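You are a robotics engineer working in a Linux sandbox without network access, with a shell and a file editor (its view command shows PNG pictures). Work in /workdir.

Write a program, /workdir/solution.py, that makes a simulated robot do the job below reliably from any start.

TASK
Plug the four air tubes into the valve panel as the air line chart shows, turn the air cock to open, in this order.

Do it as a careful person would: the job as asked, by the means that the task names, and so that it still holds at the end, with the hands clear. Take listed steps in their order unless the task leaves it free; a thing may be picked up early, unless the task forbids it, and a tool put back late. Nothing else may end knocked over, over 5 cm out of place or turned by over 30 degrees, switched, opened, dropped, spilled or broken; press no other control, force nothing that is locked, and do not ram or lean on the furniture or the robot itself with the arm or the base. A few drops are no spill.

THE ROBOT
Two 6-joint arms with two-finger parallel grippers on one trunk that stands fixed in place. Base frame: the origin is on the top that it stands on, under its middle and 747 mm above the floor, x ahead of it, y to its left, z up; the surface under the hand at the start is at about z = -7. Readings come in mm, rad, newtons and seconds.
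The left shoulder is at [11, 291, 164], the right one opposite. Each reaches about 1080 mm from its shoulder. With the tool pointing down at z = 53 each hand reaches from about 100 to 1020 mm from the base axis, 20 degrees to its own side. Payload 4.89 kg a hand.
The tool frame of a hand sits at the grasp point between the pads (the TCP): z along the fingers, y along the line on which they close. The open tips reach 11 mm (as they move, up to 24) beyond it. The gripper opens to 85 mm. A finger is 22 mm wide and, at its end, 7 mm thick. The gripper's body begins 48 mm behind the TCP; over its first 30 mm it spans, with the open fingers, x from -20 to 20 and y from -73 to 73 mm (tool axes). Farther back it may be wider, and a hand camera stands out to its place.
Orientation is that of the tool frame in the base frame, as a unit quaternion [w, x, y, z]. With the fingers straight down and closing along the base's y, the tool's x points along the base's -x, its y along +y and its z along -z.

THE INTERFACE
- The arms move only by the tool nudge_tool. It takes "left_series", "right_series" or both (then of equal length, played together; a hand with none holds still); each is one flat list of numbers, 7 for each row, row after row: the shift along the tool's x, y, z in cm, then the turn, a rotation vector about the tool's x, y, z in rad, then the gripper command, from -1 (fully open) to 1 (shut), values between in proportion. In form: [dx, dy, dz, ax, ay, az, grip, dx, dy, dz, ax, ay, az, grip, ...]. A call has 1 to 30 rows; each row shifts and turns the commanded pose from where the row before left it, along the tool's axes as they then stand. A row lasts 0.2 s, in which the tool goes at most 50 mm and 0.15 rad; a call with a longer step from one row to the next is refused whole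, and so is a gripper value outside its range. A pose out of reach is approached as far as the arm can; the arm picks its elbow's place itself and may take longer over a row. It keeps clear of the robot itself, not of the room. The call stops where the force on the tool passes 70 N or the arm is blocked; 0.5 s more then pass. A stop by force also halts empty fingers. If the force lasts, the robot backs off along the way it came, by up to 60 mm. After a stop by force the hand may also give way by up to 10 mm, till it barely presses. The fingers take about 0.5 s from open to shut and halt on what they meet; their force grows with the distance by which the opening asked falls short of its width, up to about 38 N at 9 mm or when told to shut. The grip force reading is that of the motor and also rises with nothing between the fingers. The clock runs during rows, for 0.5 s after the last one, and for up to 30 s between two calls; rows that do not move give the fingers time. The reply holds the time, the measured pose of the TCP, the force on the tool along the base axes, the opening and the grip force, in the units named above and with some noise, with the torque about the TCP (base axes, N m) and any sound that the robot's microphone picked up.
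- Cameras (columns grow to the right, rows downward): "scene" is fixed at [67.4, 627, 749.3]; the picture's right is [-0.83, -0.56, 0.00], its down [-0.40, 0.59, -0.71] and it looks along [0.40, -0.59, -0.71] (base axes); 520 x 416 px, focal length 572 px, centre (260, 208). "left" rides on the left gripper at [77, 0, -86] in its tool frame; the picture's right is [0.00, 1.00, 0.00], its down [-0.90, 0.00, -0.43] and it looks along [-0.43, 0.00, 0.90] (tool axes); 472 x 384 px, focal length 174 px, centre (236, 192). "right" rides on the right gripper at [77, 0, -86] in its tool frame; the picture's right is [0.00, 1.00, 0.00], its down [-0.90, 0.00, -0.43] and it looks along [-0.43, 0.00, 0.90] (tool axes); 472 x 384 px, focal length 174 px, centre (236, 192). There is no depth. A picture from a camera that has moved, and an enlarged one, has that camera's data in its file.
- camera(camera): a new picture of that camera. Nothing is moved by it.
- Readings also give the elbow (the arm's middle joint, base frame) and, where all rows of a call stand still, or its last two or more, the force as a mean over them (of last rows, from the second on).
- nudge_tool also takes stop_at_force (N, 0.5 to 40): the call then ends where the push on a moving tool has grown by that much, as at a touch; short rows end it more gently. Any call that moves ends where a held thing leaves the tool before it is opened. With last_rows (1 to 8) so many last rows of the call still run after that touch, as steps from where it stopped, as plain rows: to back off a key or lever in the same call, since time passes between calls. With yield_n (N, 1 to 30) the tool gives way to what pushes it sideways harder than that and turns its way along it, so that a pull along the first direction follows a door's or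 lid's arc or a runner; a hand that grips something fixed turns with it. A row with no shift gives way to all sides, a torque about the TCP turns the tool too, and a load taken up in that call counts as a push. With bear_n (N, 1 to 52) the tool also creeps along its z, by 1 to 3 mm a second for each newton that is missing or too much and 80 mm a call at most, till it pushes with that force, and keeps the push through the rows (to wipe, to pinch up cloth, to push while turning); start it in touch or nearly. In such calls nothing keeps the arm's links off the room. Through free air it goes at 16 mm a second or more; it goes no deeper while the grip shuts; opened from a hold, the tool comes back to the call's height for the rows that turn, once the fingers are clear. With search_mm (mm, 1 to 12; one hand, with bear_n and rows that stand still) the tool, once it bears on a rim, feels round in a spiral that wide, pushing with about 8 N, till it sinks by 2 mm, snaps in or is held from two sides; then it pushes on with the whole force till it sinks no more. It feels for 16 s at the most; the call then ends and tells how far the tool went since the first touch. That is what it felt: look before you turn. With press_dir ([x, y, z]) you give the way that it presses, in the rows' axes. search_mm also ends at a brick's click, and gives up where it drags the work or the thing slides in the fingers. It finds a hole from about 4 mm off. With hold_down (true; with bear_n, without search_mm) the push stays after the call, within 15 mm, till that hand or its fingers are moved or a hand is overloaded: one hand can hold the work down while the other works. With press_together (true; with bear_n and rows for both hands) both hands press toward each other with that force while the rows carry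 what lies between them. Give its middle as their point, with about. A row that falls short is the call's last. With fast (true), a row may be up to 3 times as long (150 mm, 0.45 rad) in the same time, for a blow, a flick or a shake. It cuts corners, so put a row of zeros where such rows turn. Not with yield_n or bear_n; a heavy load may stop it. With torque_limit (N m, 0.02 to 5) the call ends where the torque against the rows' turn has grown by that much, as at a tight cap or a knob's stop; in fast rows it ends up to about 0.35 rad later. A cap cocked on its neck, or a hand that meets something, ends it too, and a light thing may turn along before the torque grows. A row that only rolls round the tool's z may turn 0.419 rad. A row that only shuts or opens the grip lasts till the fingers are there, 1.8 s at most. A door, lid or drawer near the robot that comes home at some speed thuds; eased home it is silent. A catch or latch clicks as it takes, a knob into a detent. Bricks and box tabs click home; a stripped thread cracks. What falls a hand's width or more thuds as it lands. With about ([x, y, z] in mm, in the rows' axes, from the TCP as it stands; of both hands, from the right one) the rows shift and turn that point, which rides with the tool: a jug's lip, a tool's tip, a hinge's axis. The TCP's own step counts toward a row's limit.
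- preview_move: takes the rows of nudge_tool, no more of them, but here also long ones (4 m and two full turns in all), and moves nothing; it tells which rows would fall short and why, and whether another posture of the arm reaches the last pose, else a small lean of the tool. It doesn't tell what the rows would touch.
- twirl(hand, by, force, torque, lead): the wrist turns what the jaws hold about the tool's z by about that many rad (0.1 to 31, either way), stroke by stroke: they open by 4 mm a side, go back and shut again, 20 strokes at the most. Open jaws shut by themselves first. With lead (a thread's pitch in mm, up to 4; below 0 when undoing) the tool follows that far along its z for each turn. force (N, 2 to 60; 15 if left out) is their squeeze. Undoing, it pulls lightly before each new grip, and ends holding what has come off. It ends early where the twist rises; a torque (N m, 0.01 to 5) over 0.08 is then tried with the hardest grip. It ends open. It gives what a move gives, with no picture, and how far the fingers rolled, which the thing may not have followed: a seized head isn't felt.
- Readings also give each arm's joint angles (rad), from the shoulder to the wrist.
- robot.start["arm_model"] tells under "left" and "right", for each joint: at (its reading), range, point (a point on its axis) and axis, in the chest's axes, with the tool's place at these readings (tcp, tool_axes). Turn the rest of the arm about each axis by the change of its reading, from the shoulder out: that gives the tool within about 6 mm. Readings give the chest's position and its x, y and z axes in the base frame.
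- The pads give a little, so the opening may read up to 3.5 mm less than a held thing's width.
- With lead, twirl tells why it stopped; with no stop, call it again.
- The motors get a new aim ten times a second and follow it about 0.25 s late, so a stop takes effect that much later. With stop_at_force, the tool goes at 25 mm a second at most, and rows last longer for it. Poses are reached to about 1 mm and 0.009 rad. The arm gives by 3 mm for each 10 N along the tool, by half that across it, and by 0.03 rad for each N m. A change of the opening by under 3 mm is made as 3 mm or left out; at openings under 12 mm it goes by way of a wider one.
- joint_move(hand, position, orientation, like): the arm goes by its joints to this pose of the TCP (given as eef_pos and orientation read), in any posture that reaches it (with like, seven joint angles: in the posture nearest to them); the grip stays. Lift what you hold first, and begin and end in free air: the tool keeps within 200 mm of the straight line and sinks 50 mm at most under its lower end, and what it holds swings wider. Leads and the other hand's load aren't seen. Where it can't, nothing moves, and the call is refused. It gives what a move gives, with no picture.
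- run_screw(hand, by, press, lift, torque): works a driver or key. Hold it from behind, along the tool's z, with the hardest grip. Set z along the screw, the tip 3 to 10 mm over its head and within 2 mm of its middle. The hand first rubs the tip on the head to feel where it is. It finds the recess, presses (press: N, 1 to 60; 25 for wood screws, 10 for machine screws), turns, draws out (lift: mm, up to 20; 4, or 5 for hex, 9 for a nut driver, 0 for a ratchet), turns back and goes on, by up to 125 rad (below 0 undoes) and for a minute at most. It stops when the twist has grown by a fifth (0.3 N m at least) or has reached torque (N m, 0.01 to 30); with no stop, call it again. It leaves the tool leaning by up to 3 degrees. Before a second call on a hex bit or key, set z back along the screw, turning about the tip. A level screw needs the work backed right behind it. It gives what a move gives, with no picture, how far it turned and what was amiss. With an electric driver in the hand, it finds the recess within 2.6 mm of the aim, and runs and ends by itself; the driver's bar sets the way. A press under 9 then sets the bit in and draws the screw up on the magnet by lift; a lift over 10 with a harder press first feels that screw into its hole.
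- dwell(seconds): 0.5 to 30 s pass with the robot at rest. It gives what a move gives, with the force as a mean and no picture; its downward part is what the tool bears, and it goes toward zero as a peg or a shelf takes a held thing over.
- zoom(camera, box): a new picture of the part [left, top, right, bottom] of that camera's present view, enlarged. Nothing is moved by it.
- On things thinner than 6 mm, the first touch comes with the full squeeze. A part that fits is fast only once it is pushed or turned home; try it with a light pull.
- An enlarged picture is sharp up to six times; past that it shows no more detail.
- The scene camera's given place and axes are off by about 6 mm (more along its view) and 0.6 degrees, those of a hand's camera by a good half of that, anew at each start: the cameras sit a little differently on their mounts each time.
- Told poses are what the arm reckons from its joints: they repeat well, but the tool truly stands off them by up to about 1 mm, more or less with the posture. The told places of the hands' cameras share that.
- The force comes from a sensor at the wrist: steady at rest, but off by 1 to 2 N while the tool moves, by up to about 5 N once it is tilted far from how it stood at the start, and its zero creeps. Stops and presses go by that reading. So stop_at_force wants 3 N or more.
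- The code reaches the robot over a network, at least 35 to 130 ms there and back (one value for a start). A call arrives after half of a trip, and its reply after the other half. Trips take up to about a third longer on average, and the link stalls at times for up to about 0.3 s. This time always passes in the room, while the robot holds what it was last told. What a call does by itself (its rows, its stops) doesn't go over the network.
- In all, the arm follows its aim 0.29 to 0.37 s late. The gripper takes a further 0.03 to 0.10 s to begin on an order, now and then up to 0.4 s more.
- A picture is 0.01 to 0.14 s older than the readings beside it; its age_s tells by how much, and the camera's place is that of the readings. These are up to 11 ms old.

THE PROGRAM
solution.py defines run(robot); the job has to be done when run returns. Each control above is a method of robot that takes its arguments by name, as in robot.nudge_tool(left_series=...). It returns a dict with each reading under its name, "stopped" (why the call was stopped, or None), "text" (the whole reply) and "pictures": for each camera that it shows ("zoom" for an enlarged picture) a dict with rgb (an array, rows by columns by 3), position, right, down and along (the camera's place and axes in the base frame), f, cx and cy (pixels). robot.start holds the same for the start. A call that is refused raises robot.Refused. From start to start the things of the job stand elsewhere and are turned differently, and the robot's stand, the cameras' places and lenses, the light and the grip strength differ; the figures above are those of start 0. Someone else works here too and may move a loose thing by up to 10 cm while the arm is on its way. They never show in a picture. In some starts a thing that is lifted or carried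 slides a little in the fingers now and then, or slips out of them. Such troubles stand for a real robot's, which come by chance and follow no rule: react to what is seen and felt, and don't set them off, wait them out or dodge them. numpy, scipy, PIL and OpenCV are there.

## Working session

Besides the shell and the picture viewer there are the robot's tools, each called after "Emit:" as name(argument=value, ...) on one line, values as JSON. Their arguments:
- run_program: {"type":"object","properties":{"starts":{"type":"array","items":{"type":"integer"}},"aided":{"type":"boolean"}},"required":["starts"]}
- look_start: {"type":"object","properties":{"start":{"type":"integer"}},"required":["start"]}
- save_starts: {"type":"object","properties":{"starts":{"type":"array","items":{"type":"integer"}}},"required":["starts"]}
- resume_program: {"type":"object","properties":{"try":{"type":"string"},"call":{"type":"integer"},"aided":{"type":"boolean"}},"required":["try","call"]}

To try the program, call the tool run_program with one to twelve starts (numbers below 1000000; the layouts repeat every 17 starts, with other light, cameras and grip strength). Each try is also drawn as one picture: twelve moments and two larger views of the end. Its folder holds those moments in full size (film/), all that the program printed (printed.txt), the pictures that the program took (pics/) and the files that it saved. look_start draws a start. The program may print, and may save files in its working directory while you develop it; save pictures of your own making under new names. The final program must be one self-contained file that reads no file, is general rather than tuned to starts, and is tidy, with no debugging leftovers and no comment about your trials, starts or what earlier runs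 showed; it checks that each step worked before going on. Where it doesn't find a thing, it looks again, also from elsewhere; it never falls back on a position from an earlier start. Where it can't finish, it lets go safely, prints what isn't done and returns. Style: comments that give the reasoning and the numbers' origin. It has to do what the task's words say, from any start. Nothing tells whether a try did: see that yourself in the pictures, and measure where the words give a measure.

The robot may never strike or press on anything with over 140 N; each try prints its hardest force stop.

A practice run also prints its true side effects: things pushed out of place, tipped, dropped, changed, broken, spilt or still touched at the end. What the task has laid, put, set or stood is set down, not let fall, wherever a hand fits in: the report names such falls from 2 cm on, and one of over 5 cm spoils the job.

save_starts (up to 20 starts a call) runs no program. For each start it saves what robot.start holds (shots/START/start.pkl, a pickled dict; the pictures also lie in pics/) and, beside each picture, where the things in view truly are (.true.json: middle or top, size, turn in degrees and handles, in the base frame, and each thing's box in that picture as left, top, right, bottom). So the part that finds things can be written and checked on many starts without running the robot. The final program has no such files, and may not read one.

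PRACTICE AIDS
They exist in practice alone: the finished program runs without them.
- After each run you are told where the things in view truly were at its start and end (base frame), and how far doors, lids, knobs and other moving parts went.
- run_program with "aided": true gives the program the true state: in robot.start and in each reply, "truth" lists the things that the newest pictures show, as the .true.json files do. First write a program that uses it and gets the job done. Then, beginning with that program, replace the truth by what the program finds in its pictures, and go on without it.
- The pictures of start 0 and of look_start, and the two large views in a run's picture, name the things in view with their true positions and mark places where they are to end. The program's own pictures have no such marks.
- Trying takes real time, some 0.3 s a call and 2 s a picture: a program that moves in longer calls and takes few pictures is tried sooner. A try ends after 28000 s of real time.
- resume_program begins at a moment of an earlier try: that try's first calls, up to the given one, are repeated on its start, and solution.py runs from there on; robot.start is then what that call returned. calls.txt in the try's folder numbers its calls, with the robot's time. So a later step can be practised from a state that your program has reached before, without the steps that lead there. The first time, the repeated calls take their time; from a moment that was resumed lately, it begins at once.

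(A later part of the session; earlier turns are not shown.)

```bash
cd /workdir && ls && wc -l src/*.py && cat build.sh && cat src/p9_job.py
```

```text
__pycache__
arches.pkl
bend.npy
build.sh
cocks.pkl
dump.py
e1.py
e2.py
e3.py
e4.py
e5.py
e6.py
e7.py
e8.py
ed.py
kin_test.py
lands.sh
meas.py
mkrep.py
mkres.py
mo.py
mont.py
off.py
pics
pulls.sh
rep.py
runs
shots
solution.py
src
src_v1
src_v2
src_v3
src_v4
src_v5
src_v6
src_v7
src_v8
start0
t_arch.py
t_arch2.py
t_bend.py
t_c2.py
t_calls.py
t_caught.py
t_chart.py
t_chk.py
t_ck.py
t_cl.py
t_close.py
t_cock.py
t_cock2.py
t_col.py
t_corner.py
t_fall.py
t_feas.py
t_free.py
t_free2.py
t_gr.py
t_kin.py
t_land.py
t_land2.py
t_lay.py
t_m.py
t_mask.py
t_miss.py
t_out.py
t_out2.py
t_plan.py
t_plug.py
t_prev.py
t_push.py
t_reg.py
t_sh.py
t_smoke.py
t_stops.py
t_surv.py
t_tmp.py
t_top.py
t_wall.py
t_wall0.py
t_why.py
t_x.py
tri1.py
truths.py
v
walls.pkl
xlib.py
     6 src/dev_aid.py
    24 src/dev_log.py
    40 src/dev_note.py
    11 src/dev_resume.py
     9 src/dev_room.py
   182 src/p1_body.py
   411 src/p2_room.py
   119 src/p3_panel.py
    69 src/p4_chart.py
    72 src/p5_plug.py
   217 src/p6_sight.py
    34 src/p7_cock.py
   241 src/p8_plan.py
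   636 src/p9_job.py
    18 src/x_esc.py
    11 src/x_free.py
     5 src/x_go.py
     5 src/x_go1.py
    10 src/x_inhand.py
    53 src/x_lay.py
     7 src/x_look.py
     5 src/x_one.py
    24 src/x_prev.py
    14 src/x_pull.py
    25 src/x_push.py
    14 src/x_rep.py
     8 src/x_unplug.py
  2270 total
#!/bin/sh
cat src/p[0-9]_*.py "$@" > solution.py && python -m py_compile solution.py


# --------------------------------------------------------------------------- the job

STILL = [[0] * 6] * 3
LEVER_HALF = 4.5    # half the thickness of the lever's sleeve
TUBE_GAP = 30.0     # room for a tube that runs aslant between the fingers
PULL_LENGTH = 108.0     # a caught tube's slack, the arms' give, and the way from under the chart's corner
PULL_FORCE = 58.0       # safely short of the 70 at which the robot stops
OPEN_ENOUGH = 88.0      # the lever's angle is read to about a degree


class Job:
    def __init__(self, robot):
        self.robot, self.room, self.readings = robot, Room(), dict(robot.start)
        self.hands = [Hand(name, robot, self.readings, self.room) for name in ("left", "right")]
        self.hands[0].other, self.hands[1].other = self.hands[::-1]
        self.hand = self.hands[0]   # whose turn it is
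        self.wiring = self.planner = None
        self.failures = 0           # of the step at hand, in a row
        self.trail = []             # the poses by which a held plug has left the table
        self.cock_open = False

    def persist(self, step, tries):
        """Do a step; after a setback let go and begin it anew."""
        for self.failures in range(tries):
            try:
                return step()
            except (Setback, self.robot.Refused) as setback:
                note("SETBACK", setback)
                self.let_go()
                if self.failures == tries - 1:
                    raise Setback(setback) from None

    def take_turn(self, hand):
        """Make way for this hand."""
        hand.other.park()
        self.hand = hand
        return hand

    # ---- getting to know the place

    def rise(self):
        """Straight up from wherever the hands start, over all that stands on the table, then out to
        rest, as far as the walls allow.  The right hand looks for them before and after it rises."""
        room = self.room
        room.walls = find_walls(self.hands[1].snap(), room.table)
        for hand in self.hands:
            hand.reach(Pose(np.array([*hand.pose.p[:2], hand.rest.p[2]]), hand.pose.R), within=10)
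        room.walls = room.walls or find_walls(self.hands[1].snap(), room.table)
        self.settle()

    def settle(self):
        for hand in (self.hand, self.hand.other):
            hand.choose_rest()
            hand.park()

    def find_panel(self):
        for hand, eye in ((self.hands[0], (260, 30, 470)), (self.hands[1], (260, -60, 520)),
                          (self.hands[0], (330, 200, 560))):
            self.take_turn(hand)
            eye = np.array(eye, float)
            if hand.go_to_first(hand.eye_pose(eye, eye * [1, 1, 0], yaw, 0) for yaw in (0, 20, -20)):
                self.room.panel = find_plate(hand.snap(), self.room.table)
                if self.room.panel:
                    return
        raise Setback("the valve panel was not found")

    def sight_chart(self, hand):
        """Read the chart and note where it stands: beyond the tubes, facing the panel.  Tells whether it was found."""
        panel = self.room.panel
        target = panel.place((330, 0, 40))
        for aside in (0, 110, -110):
            eye = panel.place((60, aside, 400))
            if hand.go_to_first(hand.eye_pose(eye, target, panel.yaw + yaw, 5) for yaw in (0, 20, -20)):
                found = read_chart(hand.snap(target, 300), self.room)
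                if found:
                    self.room.chart, self.wiring = found
                    return True
        return False

    def find_chart(self):
        if not any(self.sight_chart(self.take_turn(hand)) for hand in (self.hand, self.hand.other)):
            raise Setback("the air line chart was not found")

    def sight_ports(self, hand, names, yaw, lean, reach):
        """Look at these ports between the open fingers, the sight leaning toward the camera's
        side.  Gives (picture, port name, pixel) for each bore that shows within `reach` of its place."""
        panel = self.room.panel
        target = np.mean([panel.ports[name] for name in names], 0)
        poses = []
        for distance, swing, part in itertools.product((190, 220, 300), (0, 20, -20, 40, -40), (1, 0.5)):
            way = panel.yaw + yaw + swing
            sight = np.cos(np.radians(part * lean)) * UP - np.sin(np.radians(part * lean)) * level(way)
            poses.append(hand.eye_pose(target + distance * sight, target, way, 22))
        if not hand.go_to_first(poses):
            return []
        picture = hand.snap(target, 80)
        rings = [(picture, name, find_ring(picture, panel.ports[name], reach, panel.scale)) for name in names]
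        return [ring for ring in rings if ring[2] is not None]

    def measure_ports(self):
        """Place the ports to a fraction of a mm.  A camera sits some mm off its told place, so
        each hand looks from several sides, which tells its mount apart from the ports' places."""
        sightings, good = [], []

        def look(names, yaw, lean):
            sightings.extend(self.sight_ports(self.hand, names, self.hand.side * yaw, lean, 13))
            if sightings:
                self.room.panel, misses = fit_panel(self.room.panel, sightings, self.hands)
                good[:] = [(picture.hand, name) for (picture, name, _), miss in zip(sightings, misses) if miss < 1]
                note("ports", len(sightings), len(good), misses.max().round(2), misses.mean().round(2), self.room.panel.scale.round(3))

        for hand, cylinder in zip(self.hands, ("AB", "CD")):
            self.take_turn(hand)
            for view in (("1234", 50, 0), ("1234", -20, -18), ("1234", -95, 15), (cylinder, -130, 10), ("1234", -170, 35)):
                look(*view)
            for yaw, names in itertools.product((-60, 10, 80), ("1234", cylinder)):
                if any((hand, name) not in good for name in names):
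                    look(names, yaw, 0)
        if len({name for _, name in good}) < len(Panel.PORTS):
            raise Setback("not all ports were seen")
        self.room.table = self.room.panel.origin[2] - Panel.MOUTH_HEIGHT * self.room.panel.scale
        self.settle()

    # ---- finding plugs

    def survey(self):
        """Sights of the table between the panel and the chart from two places; after a setback, from others."""
        hand, panel = self.hand, self.room.panel
        hand.gap = FULL_GAP
        ahead, eyes = [(170, ((110, 110, 400), (220, -110, 380))), (130, ((230, 200, 380), (100, -200, 400))),
                       (60, ((30, 40, 400), (280, -40, 380)))][self.failures % 3]
        # A tube that is plugged into a cylinder has its free end farther to that side.
        off = sum(0.7 * Panel.PORTS[self.planner.anchor(colour)][1] for colour in self.planner.begun()[:1])
        pictures = []
        for eye in sorted(panel.place(np.add(eyes, (0, off, 0))), key=lambda e: np.linalg.norm(e - hand.pose.p)):
            target = panel.place((170, panel.local(eye)[1], -50))
            if hand.go_to_first(hand.eye_pose(eye + rise * UP, target, panel.yaw + yaw, 4)
                                for rise in (0, 60) for yaw in (0, 20, -20)):
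                pictures += [hand.snap(panel.place((ahead, off + aside, -50)), 400 - ahead) for aside in (210, -210)]
        if not pictures:
            self.take_turn(hand.other)
            raise Setback("no hand can get over the tubes")
        if not chart_in_place(self.room.chart, pictures):
            note("NOTE chart not in place")
            self.find_chart()
        return [Sight(picture, self.room) for picture in pictures]

    def look_closely(self, move, first=True):
        """Measure the plug from the side and from between the fingers, ending just over it.
        Gives the move fitted to that, and the plug's crowding."""
        hand, plug, grip = move.hand, move.plug, move.grip
        yaw, panel, out = hand.angles(grip)[0], self.room.panel, plug.way_out(grip.R)
        views = [np.cos(lean) * UP + side * np.sin(lean) * level(yaw + 90)
                 for lean in np.radians([30, 18]) for side in (1, -1)]
        # The panel should be neither in front of the plug nor behind it.
        views.sort(key=lambda v: -min(9, panel.distance(plug.centre + np.outer(np.arange(-20, 70, 5), v)).min()))
        hand.gap = FULL_GAP
        sights = []
        if hand.go_to_first(hand.eye_pose(plug.centre + distance * view, plug.centre, yaw + swing, 15)
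                            for view in views for distance in (260, 320) for swing in (0, 30, -30)):
            sights.append(Sight(hand.snap(plug.centre, 50), self.room))
        hand.gap = PICK_GAP
        hand.travel(shifted(grip, 60 * out), shifted(grip, 25 * out))
        sights.append(Sight(hand.snap(plug.centre, 42), self.room))
        found, fit = fit_plug(plug, sights, any_way=False)
        if fit < 0.9:
            found, fit = max([(found, fit)] + find_plugs(sights, plug.colour), key=lambda f: f[1])
        note("close", round(fit, 2), (found.centre - plug.centre).round(1), crowding(found, sights).round(2), TRUTH(found))
        if fit < 0.78 or sights[-1].filled(found) < (0.3 if first else 0.7):
            raise Setback(f"the {plug.colour} plug is not where it was seen")
        move = self.planner.again(move, found)
        if move.merit == -np.inf:
            raise Setback(f"no room for the {hand.name} hand at the {plug.colour} plug")
        # It has moved between the two views, or they did not suit the way it lies.
        if first and (fit < 0.92 or sights[-1].filled(found) < 0.7 or found.nose @ plug.nose < np.cos(np.radians(20))):
            return self.look_closely(move, first=False)
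        return move, crowding(found, sights)

    # ---- plugging in

    def pick(self, move, crowded):
        """Shut the fingers on the plug; gives it in the tool's frame."""
        hand, plug, grip = move.hand, move.plug, move.grip
        out = plug.way_out(grip.R)
        over = shifted(grip, 16 * out)
        if hand.off_by(over) > 20:
            hand.reach(shifted(hand.pose, 25 * UP), shifted(grip, 50 * out), step=20)
        hand.reach(over, step=10, twist=4, within=0.8)
        # A plug that lies flat is taken as low as can be: down to the table, then just off it.
        flat = lowest_fingertip(grip) < self.room.floor(plug.centre) + 2
        aside = 11 * level(bearing(plug.nose) + (90 if crowded[0] > crowded[1] else -90))
        for attempt in range(4):
            touch = hand.move(shifted(grip, -5 * flat * out), step=2, stop_at_force=5)["stopped"]
            note("descent", bool(touch), flat, round((hand.pose.p - grip.p) @ out, 1))
            # To drag a plug aside, its upper half is enough.
            short = (hand.pose.p - grip.p) @ out
            if not touch or short < (7.0 if move.place else 2.2):
                break
            if attempt % 2 == 0 and short < 9 and np.ptp(crowded) > 0.1:
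                # A finger stands on a tube beside the plug.  From just over that, it nudges the plug away.
                hand.move(*(shifted(grip, max(short + 1, 5.5) * out + part * aside) for part in (0, 1.25, 1)), step=4)
                grip, plug = shifted(grip, aside), plug._replace(centre=plug.centre + aside)
            else:
                # It stands on something thicker, which opening sweeps aside.
                hand.set_gap(PICK_GAP + 22)
                hand.reach(shifted(grip, 16 * out), step=10)
                hand.set_gap(PICK_GAP)
        else:
            raise Setback(f"the fingers find no room beside the {plug.colour} plug")
        if touch or flat:
            hand.move(shifted(hand.pose, 1.2 * out) if touch else grip)
        self.trail = [hand.pose]
        held = plug.in_tool(hand.pose)
        hand.set_gap(0)
        return Plug(held.colour, held.centre * [1, 0, 1], unit(held.nose * [1, 0, 1]))    # the jaws centre it

    def check_hold(self):
        if not 11.5 < self.hand.opening < 15.5:
            raise Setback(f"the {self.hand.name} hand holds no plug (opening {self.hand.opening} mm)")

    def lift(self):
        """Raise the held plug.  Arches may lean out over a hand near the panel, so it draws away as it rises."""
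        hand, panel = self.hand, self.room.panel
        self.check_hold()
        above = shifted(hand.pose, 50 * UP)
        away = shifted(above, np.clip(170 - panel.local(above.p)[0], 0, 60) * panel.axes[:, 0])
        if self.room.arch_distance(above.p) < 150 and hand.clearance(away, working=True) > 0:
            hand.reach(shifted(hand.pose, 15 * UP), away, step=15)
        else:
            hand.reach(above, step=15)
        self.check_hold()
        self.trail.append(above)

    def hoist(self, held, heights=(350, 290)):
        """Raise a loose tube by the held end till it hangs free, moving over it so as not to drag it."""
        hand = self.hand
        tip, yaw = held.in_room(self.trail[0]).tip * [1, 1, 0], hand.angles(self.trail[0])[0]
        if hand.go_to_first(held.carried(tip + back * level(yaw) + (self.room.table + z) * UP, yaw, 45)
                            for z in heights for back in (170, 90, 240, 0)):
            self.trail.append(hand.pose)

    def set_down(self, goal):
        """Lower what the hand holds, let go and rise."""
        hand = self.hand
        hand.move(goal, step=5, stop_at_force=5)
        hand.leash, self.trail = None, []
        hand.set_gap(PICK_GAP + 4)
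        hand.move(shifted(hand.pose, 60 * UP), step=20)

    def shift(self, move):
        """Move the held plug to its better place: just over the table if that way is free."""
< truncated lines 373-495 >
...)

    def connect_end(self):
        """Look the table over and plug in one end of a tube, moving it to a better place first if need be."""
        if self.room.popped:
            self.check_plugs()
        if self.planner.begun() and self.failures in (3, 6):
            self.unplug(self.planner.anchor(self.planner.begun()[0]))
        for _ in range(3):
            sights = self.survey()
            # A tube is finished before the next is laid over it, and one that is caught comes last.
            colours = [colour for colour in self.planner.begun() or COLOURS if self.planner.free_ports(colour)]
            corners = {colour: not self.planner.begun() and caught_at(colour, sights) for colour in colours}
            if all(corners.values()):
                self.free_tube(*corners.popitem())
                continue
            plugs = [plug for colour in colours if not corners[colour]
                     for plug, _ in find_plugs(sights, colour)[:len(self.planner.free_ports(colour))]]
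            note("seen", [(p.colour[0], *self.room.panel.local(p.centre)[:2].round().astype(int).tolist(), round(p.tilt)) for p in plugs])
            move = self.planner.next_move(plugs, sights)
            if not move:
                raise Setback("no loose plug was found where a hand can take it")
            NEXT(self, move)
            hand = self.take_turn(move.hand)
            self.planner.misses.append(move)    # until it has worked
            move, crowded = self.look_closely(move)
            held = self.pick(move, crowded)
            hand.leash = self.room.panel.ports.get(self.planner.anchor(held.colour))
            if move.port:
                self.plug_in(move, held)
                self.planner.misses.pop()
                return
            self.shift(move)
        raise Setback("the plugs stay where no hand can take them to their ports")

    def check_plugs(self):
        """See that each port still has its plug.  From low on the chart's side they show clear of the
        orange plate.  One that doesn't may be behind a tube: then see whether its port's bore is open."""
        hand, panel = self.hand, self.room.panel
        hand.gap = FULL_GAP
        unseen, target = dict(self.room.seated), panel.place((0, 0, 12))
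        if hand.go_to_first(hand.eye_pose(target + ahead * level(yaw) + 180 * UP, target, yaw, 0)
                            for ahead in (240, 210, 180) for yaw in panel.yaw + np.array([0, 12, -12, 24, -24])):
            picture = hand.snap(target, 230)
            maps = colour_maps(picture)
            body = level_grid(12 * UP, 7, 3, 1.0, np.column_stack([UP, panel.axes[:, 1]]))
            note("check", {port: round(float(picture.sample(maps[colour], panel.ports[port] + body).mean()), 2) for port, colour in unseen.items()})
            unseen = [port for port, colour in unseen.items()
                      if picture.sample(maps[colour], panel.ports[port] + body).mean() < 0.5]
        for port in unseen:
            note("NOTE unseen", port)
            if self.sight_ports(hand, port, 0, -30, 1.5):
                del self.room.seated[port]
        self.room.popped = False

    def connect_tubes(self):
        self.planner = Planner(self.room, self.hands, self.wiring)
        for _ in range(3 * len(Panel.PORTS)):
            self.persist(self.connect_end, 9)
            if len(self.room.seated) == len(Panel.PORTS):
                self.persist(self.check_plugs, 9)
            if len(self.room.seated) == len(Panel.PORTS):
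                return
        raise Setback("the plugs do not stay in")

    # ---- a tube caught under the chart

    def plug_beside_chart(self, hand, colour):
        """The plug that lies behind the chart's front line, on this hand's side."""
        chart = self.room.chart
        corner, back, out = chart.on_face(hand.side / 2, 0), chart.axes[:, 0], chart.outward(hand.side)
        target, sights = corner + 80 * out + 60 * back, []
        hand.gap = FULL_GAP
        for eye in (target - 130 * back - 10 * out, target - 30 * back + 120 * out):
            if hand.go_to_first(hand.eye_pose(eye + z * UP, target, chart.yaw + yaw, 0)
                                for z in (280, 340, 400) for yaw in (0, 30, -30)):
                sights.append(Sight(hand.snap(target, 130), self.room))
        for plug, _ in find_plugs(sights, colour) if sights else []:
            if (plug.centre - corner) @ back > 0 and (plug.centre - corner) @ out > 0:
                note("NOTE beside", self.room.panel.local(plug.centre).round(), TRUTH(plug))
                return plug
        raise Setback(f"the far end of the {colour} tube was not found beside the chart")

    def blocking(self, side, R):
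        """The pose in which shut fingers with these axes stand against the chart's side edge:
        as low as lets a tube pass beneath them, their tips 22 mm past its face."""
        chart = self.room.chart
        half = np.abs(chart.outward(side) @ R[:, :2]) @ (PAD_HALF_WIDTH, PAD_THICKNESS)
        return Pose(chart.on_face(side / 2, 0.125) + (half + 1) * chart.outward(side) - (tip_reach(0) - 22) * R[:, 2], R)

    def freeing_poses(self, hand, plug):
        """Where this hand takes the tube behind its plug, where it begins to
        pull, the axes with which the other hand blocks the chart, and the way to pull."""
        chart, other = self.room.chart, hand.other
        corner = chart.on_face(hand.side / 2, 0)
        # Pulled a little backward, the tube lies under the blocking fingers, and so does not turn the chart.
        way = unit(chart.outward(hand.side) + 0.2 * chart.axes[:, 0])
        at = np.array([*(plug.centre - 30 * plug.nose)[:2], self.room.table + 1 + tip_reach(0)])
        # Turned part of the way already, the hand's knuckles pass the chart's edge.
        yaw = bearing(plug.nose) + np.clip(wrap(bearing(way) - bearing(plug.nose)), -30, 30)
        grip, options = Pose(at, attitude(yaw + 180)), []
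        for slack, lean, aside, spin in itertools.product((16, 8, 0), (38, 45, 30), (20, 30, 40), (0, 180, 90, -90)):
            # High enough to pass over the air hose.
            pull = Pose(corner + (np.hypot(*(at - corner)[:2]) - slack) * way + (tip_reach(0) + 20) * UP,
                        attitude(bearing(way) + 180))
            block = self.blocking(hand.side, attitude(chart.yaw + hand.side * aside, -lean) @ turn(UP, spin))
            hand.station, other.station = pull, block
            spare = min(hand.clearance(stacked([pull, shifted(pull, PULL_LENGTH * way)]), 0, True).min(),
                        other.clearance(shifted(block, 15 * way - 40 * block.R[:, 2]), 0, True))
            hand.station, other.station = hand.rest, other.rest
            options.append((min(spare, 2), pull, block.R))
        spare, pull, R = max(options, key=lambda option: option[0])
        note("NOTE freeing", [i for i, o in enumerate(options) if o[0] >= 2][:5], round(spare), hand.clearance(grip, TUBE_GAP, True).round())
        if spare <= 0 or hand.clearance(shifted(grip, 5 * way), TUBE_GAP, True) <= 0:
            raise Setback(f"no room to draw the {plug.colour} tube from under the chart")
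        return grip, pull, R, way

    def draw(self, way, unloaded):
        """Pull the held tube this way, with at most PULL_FORCE over the unloaded reading."""
        hand, start = self.hand, self.hand.pose
        for _ in range(50):
            force = (unloaded - hand.read("force")) @ way
            note("pull", round((hand.pose.p - start.p) @ way, 1), round(force), hand.other.read("force").round(), hand.opening, tchart())
            if (hand.pose.p - start.p) @ way > PULL_LENGTH and force < 8:
                return
            # The two arms give 0.3 mm a newton, so each step halves what is left to that force.
            step = np.clip(0.15 * (PULL_FORCE - force), -1, min(6, PULL_LENGTH + 2 - (hand.pose.p - start.p) @ way))
            hand.send([[*(step * way @ start.R), 0, 0, 0]] + STILL)
        hand.move(start, step=5)
        raise Setback("a tube stays caught under the chart")

    def free_tube(self, colour, side):
        """The light chart would come along with the tube.  So one hand stands against its edge,
        while the other draws the tube out past that corner, and then lays it on the open table."""
        hand = self.take_turn(self.hands[side < 0])
        other = hand.other
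        grip, pull, R, way = self.freeing_poses(hand, self.plug_beside_chart(hand, colour))
        hand.gap = TUBE_GAP
        hand.travel(shifted(grip, 60 * UP + 20 * way), shifted(grip, 15 * UP))
        unloaded = hand.read("force")
        hand.move(grip, step=2, stop_at_force=5)
        hand.set_gap(0)
        self.trail = [hand.pose]
        if not 2 < hand.opening < 8:
            raise Setback(f"the {hand.name} hand did not get hold of the {colour} tube")
        hand.reach(shifted(grip, 20 * UP), pull, step=15)
        hand.station, retreat = pull, []
        try:
            self.sight_chart(other)     # the tube may have moved it
            other.gap, block = 0, self.blocking(side, R)
            beside, above = (shifted(block, 10 * way - back * R[:, 2]) for back in (0, 75))
            other.travel(above)
            retreat = [beside, above]
            other.reach(beside, block, step=6, within=6)
            self.draw(way, unloaded)
        finally:
            for pose in retreat:
                other.move(pose, step=15)
            other.park()
        hand.station = hand.rest
        place = Pose(np.array([*self.room.panel.place((200, 250 * side, 0))[:2], grip.p[2]]), pull.R)
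        hand.travel(shifted(place, 60 * UP), step=25)
        self.set_down(place)

    # ---- the air cock

    def see_cock(self, hand):
        """The cock's axis and its lever's angle."""
        panel = self.room.panel
        near = panel.place(Panel.COCK)
        hand.gap = FULL_GAP
        for height in (300, 360, 260):
            if hand.go_to_first(hand.eye_pose(near + height * UP, near, panel.yaw + yaw, inward)
                                for yaw in (45, 0, 90, 135, -45, 180, -90, -135) for inward in (12, 0)):
                found = find_cock(hand.snap(near, 85), panel)
                if found:
                    return found
        raise Setback("the air cock was not found")

    def lever_push(self, axis, angle, R, apart=0.0):
        """The pose in which shut fingers with these axes stand this far behind the lever's sleeve."""
        way = self.room.panel.yaw + angle
        onward = level(way - 90)
        # The fingers' four edges, where they pass the sleeve's upper and lower side.
        tips = list(itertools.product((-PAD_HALF_WIDTH, PAD_HALF_WIDTH), (-PAD_THICKNESS, PAD_THICKNESS), [tip_reach(0)])) @ R.T
        height = tips[:, 2].max() + LEVER_HALF
        edges = np.concatenate([tips + np.outer((height + dz - tips[:, 2]) / R[2, 2], R[:, 2])
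                                for dz in (-LEVER_HALF, LEVER_HALF)])
        middle = edges.mean(0)
        return Pose(axis - 47 * level(way) - (((edges - middle) @ onward).max() + LEVER_HALF + apart) * onward - middle, R)

    def best_lever_push(self, axis, angle):
        """The hand, and its attitude, with room all the way round; after a setback, another."""
        leans = sorted(itertools.product((0, 15, -15, 30, -30), repeat=2), key=np.linalg.norm)
        ways = [(hand, attitude(self.room.panel.yaw + yaw, *lean)) for hand in self.hands[::-1]
                for lean in leans for yaw in (0, 90, -90, 180, 45, -45, 135, -135)]
        spare = []
        for hand, R in ways:
            poses = [self.lever_push(axis, a, R, apart) for a in np.linspace(angle, 100, 5) for apart in (10, 0)]
            spare.append(hand.clearance(stacked(poses + [shifted(q, 40 * UP) for q in poses]), 0, True).min())
        order = [i for i in np.argsort(-np.minimum(spare, 15), kind="stable") if spare[i] > 0]
        note("cock", len(order), order[:3], np.round(max(spare)))
        if not order:
            raise Setback("neither hand has room to turn the air cock")
        return ways[order[self.failures % len(order)]]

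    def open_cock(self):
        """Push the lever round with shut fingers: so near the shoulder, a hand has no room to turn with it."""
        hand, _ = self.best_lever_push(self.room.panel.place(Panel.COCK), 0)
        axis, angle = self.see_cock(self.take_turn(hand))
        if angle < OPEN_ENOUGH:
            hand, R = self.best_lever_push(axis, angle)
            behind = self.lever_push(axis, angle, R, 8)
            # An arch may lean over the lever, and fingers that shut there would trap it.  They
            # shut high above, and come from the far side, which at worst pushes it away.
            self.take_turn(hand).set_gap(0)
            hand.travel(shifted(self.lever_push(axis, 100, R), 40 * UP))
            hand.reach(shifted(behind, 40 * UP), step=15)
            hand.reach(behind, step=5, stop_at_force=8)
            # The arm gives under a stiff lever, so it is led on until the force tells of the stop at 90.
            # From a standstill, that force has first to match the lever's own: up to 40.
            late = max(angle, 78)
            gently = dict(step=1.3, stop_at_force=40 if angle > 70 else 16)
            for low, high, options in ((angle, late, {}), (late, 106, gently)):
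                reply = hand.move(*(self.lever_push(axis, a, R) for a in np.arange(low, high + 1, 3)), **options)
                note("NOTE turn", hand.read("force"), (reply["stopped"] or "")[:40], [t["now"] for t in reply.get("truth", []) if t["name"] == "air cock"])
                if reply["stopped"]:
                    break
            back = shifted(hand.pose, -6 * self.room.panel.axes[:, 0])
            hand.reach(back, shifted(back, 40 * UP), step=8)
            angle = self.see_cock(hand)[1]
        note("angle", angle)
        if angle < OPEN_ENOUGH - self.failures:
            raise Setback(f"the air cock stands at {angle:.0f} of 90 degrees")
        self.cock_open = True

    # ---- all of it

    def stand_clear(self):
        for hand in (self.hand, self.hand.other):
            hand.gap = FULL_GAP
            hand.park()

    def undone(self):
        empty = [port for port in Panel.PORTS if port not in self.room.seated]
        return [f"no tube is in port {', '.join(empty)}"] * bool(empty) + ["the air cock is not open"] * (not self.cock_open)


def run(robot):
    job = Job(robot)
    try:
        for step in (job.rise, job.find_panel, job.find_chart, job.measure_ports, job.find_chart):
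            job.persist(step, 2)
        job.connect_tubes()
        job.persist(job.open_cock, 4)   # only now that no port is open to the air
    except Setback as setback:
        print(f"Stopped: {setback}. Not done: {'; '.join(job.undone())}.")
    try:
        job.persist(job.stand_clear, 3)
    except Setback as setback:
        print(f"The hands have not gone back to rest: {setback}.")
```

```bash
cd /workdir && sed -n 236,385p src/p9_job.py
```

```text
    def hoist(self, held, heights=(350, 290)):
        """Raise a loose tube by the held end till it hangs free, moving over it so as not to drag it."""
        hand = self.hand
        tip, yaw = held.in_room(self.trail[0]).tip * [1, 1, 0], hand.angles(self.trail[0])[0]
        if hand.go_to_first(held.carried(tip + back * level(yaw) + (self.room.table + z) * UP, yaw, 45)
                            for z in heights for back in (170, 90, 240, 0)):
            self.trail.append(hand.pose)

    def set_down(self, goal):
        """Lower what the hand holds, let go and rise."""
        hand = self.hand
        hand.move(goal, step=5, stop_at_force=5)
        hand.leash, self.trail = None, []
        hand.set_gap(PICK_GAP + 4)
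        hand.move(shifted(hand.pose, 60 * UP), step=20)

    def shift(self, move):
        """Move the held plug to its better place: just over the table if that way is free."""
        hand = self.hand
        goal = move.plug.moved(hand.pose, move.place)
        low = hand.between(hand.pose, shifted(goal, 20 * UP), 10)
        if hand.clearance(low, working=True).min() > 0 and self.room.panel.distance(low.p).min() > 10:
            hand.move(shifted(goal, 20 * UP), step=15)
        else:
            self.lift()
            hand.travel(shifted(goal, 50 * UP), step=25)
        self.set_down(goal)

    def push_home(self, held, seat):
        """Feel for the bore and push; tells whether the plug clicked in.  The hand gives
        way about the plug's tip, for about its own TCP the push would cock the plug."""
        hand = self.hand
        # Push fits take up to 45 N, but much less keeps the plug from sliding in the fingers.
        for attempt, push in enumerate((dict(bear_n=32, search_mm=6), dict(bear_n=50), dict(bear_n=52))):
            if attempt == 2 or seat.p[2] - hand.pose.p[2] > Plug.NIPPLE:
                # It has slid or turned in the fingers.  The bore holds it while they grip anew.
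                hand.set_gap(PICK_GAP)
                hand.move(shifted(seat, -7 * UP))
                hand.set_gap(0)
                self.check_hold()
            reply = hand.send(STILL * (1 + attempt), press_dir=held.nose.tolist(), about=held.tip.tolist(), **push)
            off = held.in_room(hand.pose).tip - held.in_room(seat).tip
            note("push", push["bear_n"], reply.get("heard"), reply.get(f"the {hand.name} tool went since the first touch"),
                 round(-off[2], 1), round(off @ unit(seat.R[:, 2] * [-1, -1, 0]), 1), round(off @ seat.R[:, 1], 1), round(hand.off_by(Pose(hand.pose.p, seat.R))), (reply["stopped"] or "")[28:50])
            if "snap" in str(reply.get("heard")):
                return True
            if not 4 < -off[2] < 24 or np.hypot(*off[:2]) > 8:     # still on the rim, or beside it
                break
        return False

    def plug_in(self, move, held):
        hand, port = self.hand, move.port
        self.lift()
        if move.lay is not None:
            self.hoist(held)
            high, low = self.planner.lay(held, port, move.swing, move.lay)
            hand.travel(high, step=30)
            self.trail.append(high)
            hand.reach(low, step=25)
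        seat, start = self.planner.seat(held, port, move.swing)
        hand.travel(start, step=25)
        self.check_hold()
        hand.reach(shifted(seat, 20 * UP), shifted(seat, 6 * UP), step=15, within=0.6)
        self.check_hold()
        self.trail += [start, shifted(seat, 20 * UP)]
        HOVER(hand, held)
        if not self.push_home(held, seat):
            hand.move(Pose(np.array([*hand.pose.p[:2], seat.p[2] + 20]), hand.pose.R), step=4)
            raise Setback(f"the {held.colour} plug did not click into port {port}")
        self.room.seated[port] = held.colour
        hand.leash, self.trail = None, []
        hand.set_gap(FREE_GAP)
        self.draw_clear()

    def draw_clear(self, first=0):
        """Arches lean out by up to 80 mm, so one may lie over a finger or catch behind a knuckle.
        Before the hand opens or turns, it draws gently back along its fingers and then out of the
        arches' reach.  If it is held, it returns and feels for another way; only then it pulls harder."""
        hand, start = self.hand, self.hand.pose
        back, side, out = -start.R[:, 2], start.R[:, 1], self.room.panel.axes[:, 0]
        ways = [[55 * back], [60 * UP, 55 * back], [100 * back], [60 * UP, 35 * side, 70 * back],
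                [60 * UP, -35 * side, 70 * back], [130 * UP, 55 * back], [25 * back]]
        for force, way in itertools.product((10, 20, 35), ways[first % len(ways):] + ways[:first % len(ways)]):
            trail = []
            for offset in way + [120 * out]:
                trail.insert(0, hand.pose)
                if hand.move(hand.farthest(offset), step=5, stop_at_force=force)["stopped"]:
                    break
            else:
                return
            note("NOTE held back", force, len(way), len(trail), hand.off_by(start).round())
            hand.move(*trail[:-1], start, step=15)
        hand.snagged = True
        raise Setback(f"the {hand.name} hand is caught among the tubes")

    def unplug(self, port):
        """Pull a tube's first end out again, and lay the tube on the table for a fresh start."""
        move = self.planner.fresh_start(port)
        if move.merit == -np.inf:
            raise Setback(f"no hand has room to empty port {port} again")
        hand, held = self.take_turn(move.hand), move.plug.in_tool(move.grip)
        seat, start = self.planner.seat(held, port, move.swing)
        home = shifted(seat, -Plug.NIPPLE * UP)
        hand.gap = FREE_GAP
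        hand.travel(start, shifted(home, -30 * home.R[:, 2]), step=25)
        hand.reach(home, step=5, stop_at_force=8)
        hand.set_gap(0)
        self.check_hold()
        hand.reach(shifted(seat, 20 * UP), step=2)
        if self.room.popped or hand.opening > 11.5:
            del self.room.seated[port]
        self.room.popped = False
        self.check_hold()
        self.trail = [move.grip, shifted(move.grip, 50 * UP)]
        # High enough for the hanging end to clear the other tubes.
        hand.go_to_first(shifted(start, z * UP) for z in (360, 280, 200))
        self.hoist(held, (480, 420))
        del self.trail[2:]
        self.hoist(held)
        self.let_go()

    def let_go(self):
        """After a setback: take what the hand holds back the way it came, or else straight down, and let go."""
        hand = self.hand
        hand.station = hand.rest
        if hand.gap == 0 and hand.opening > 3 and self.trail:
            try:
                for pose in self.trail[:0:-1]:
                    hand.travel(pose, step=20, within=10)
                self.set_down(self.trail[0])
            except Setback:
                self.set_down(hand.farthest((self.room.table - hand.pose.p[2]) * UP))
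        elif hand.snagged and self.room.seated:
            hand.set_gap(FREE_GAP)
            self.draw_clear(first=self.failures)
            self.room.popped = True
        elif hand.gap < FULL_GAP:
            hand.leash, self.trail = None, []
            hand.set_gap(FREE_GAP + 5)
            if hand.pose.p[2] < 150:
                hand.move(shifted(hand.pose, 20 * UP - 40 * hand.pose.R[:, 2]), step=20)

    def connect_end(self):
        """Look the table over and plug in one end of a tube, moving it to a better place first if need be."""
        if self.room.popped:
            self.check_plugs()
        if self.planner.begun() and self.failures in (3, 6):
            self.unplug(self.planner.anchor(self.planner.begun()[0]))
        for _ in range(3):
            sights = self.survey()
```

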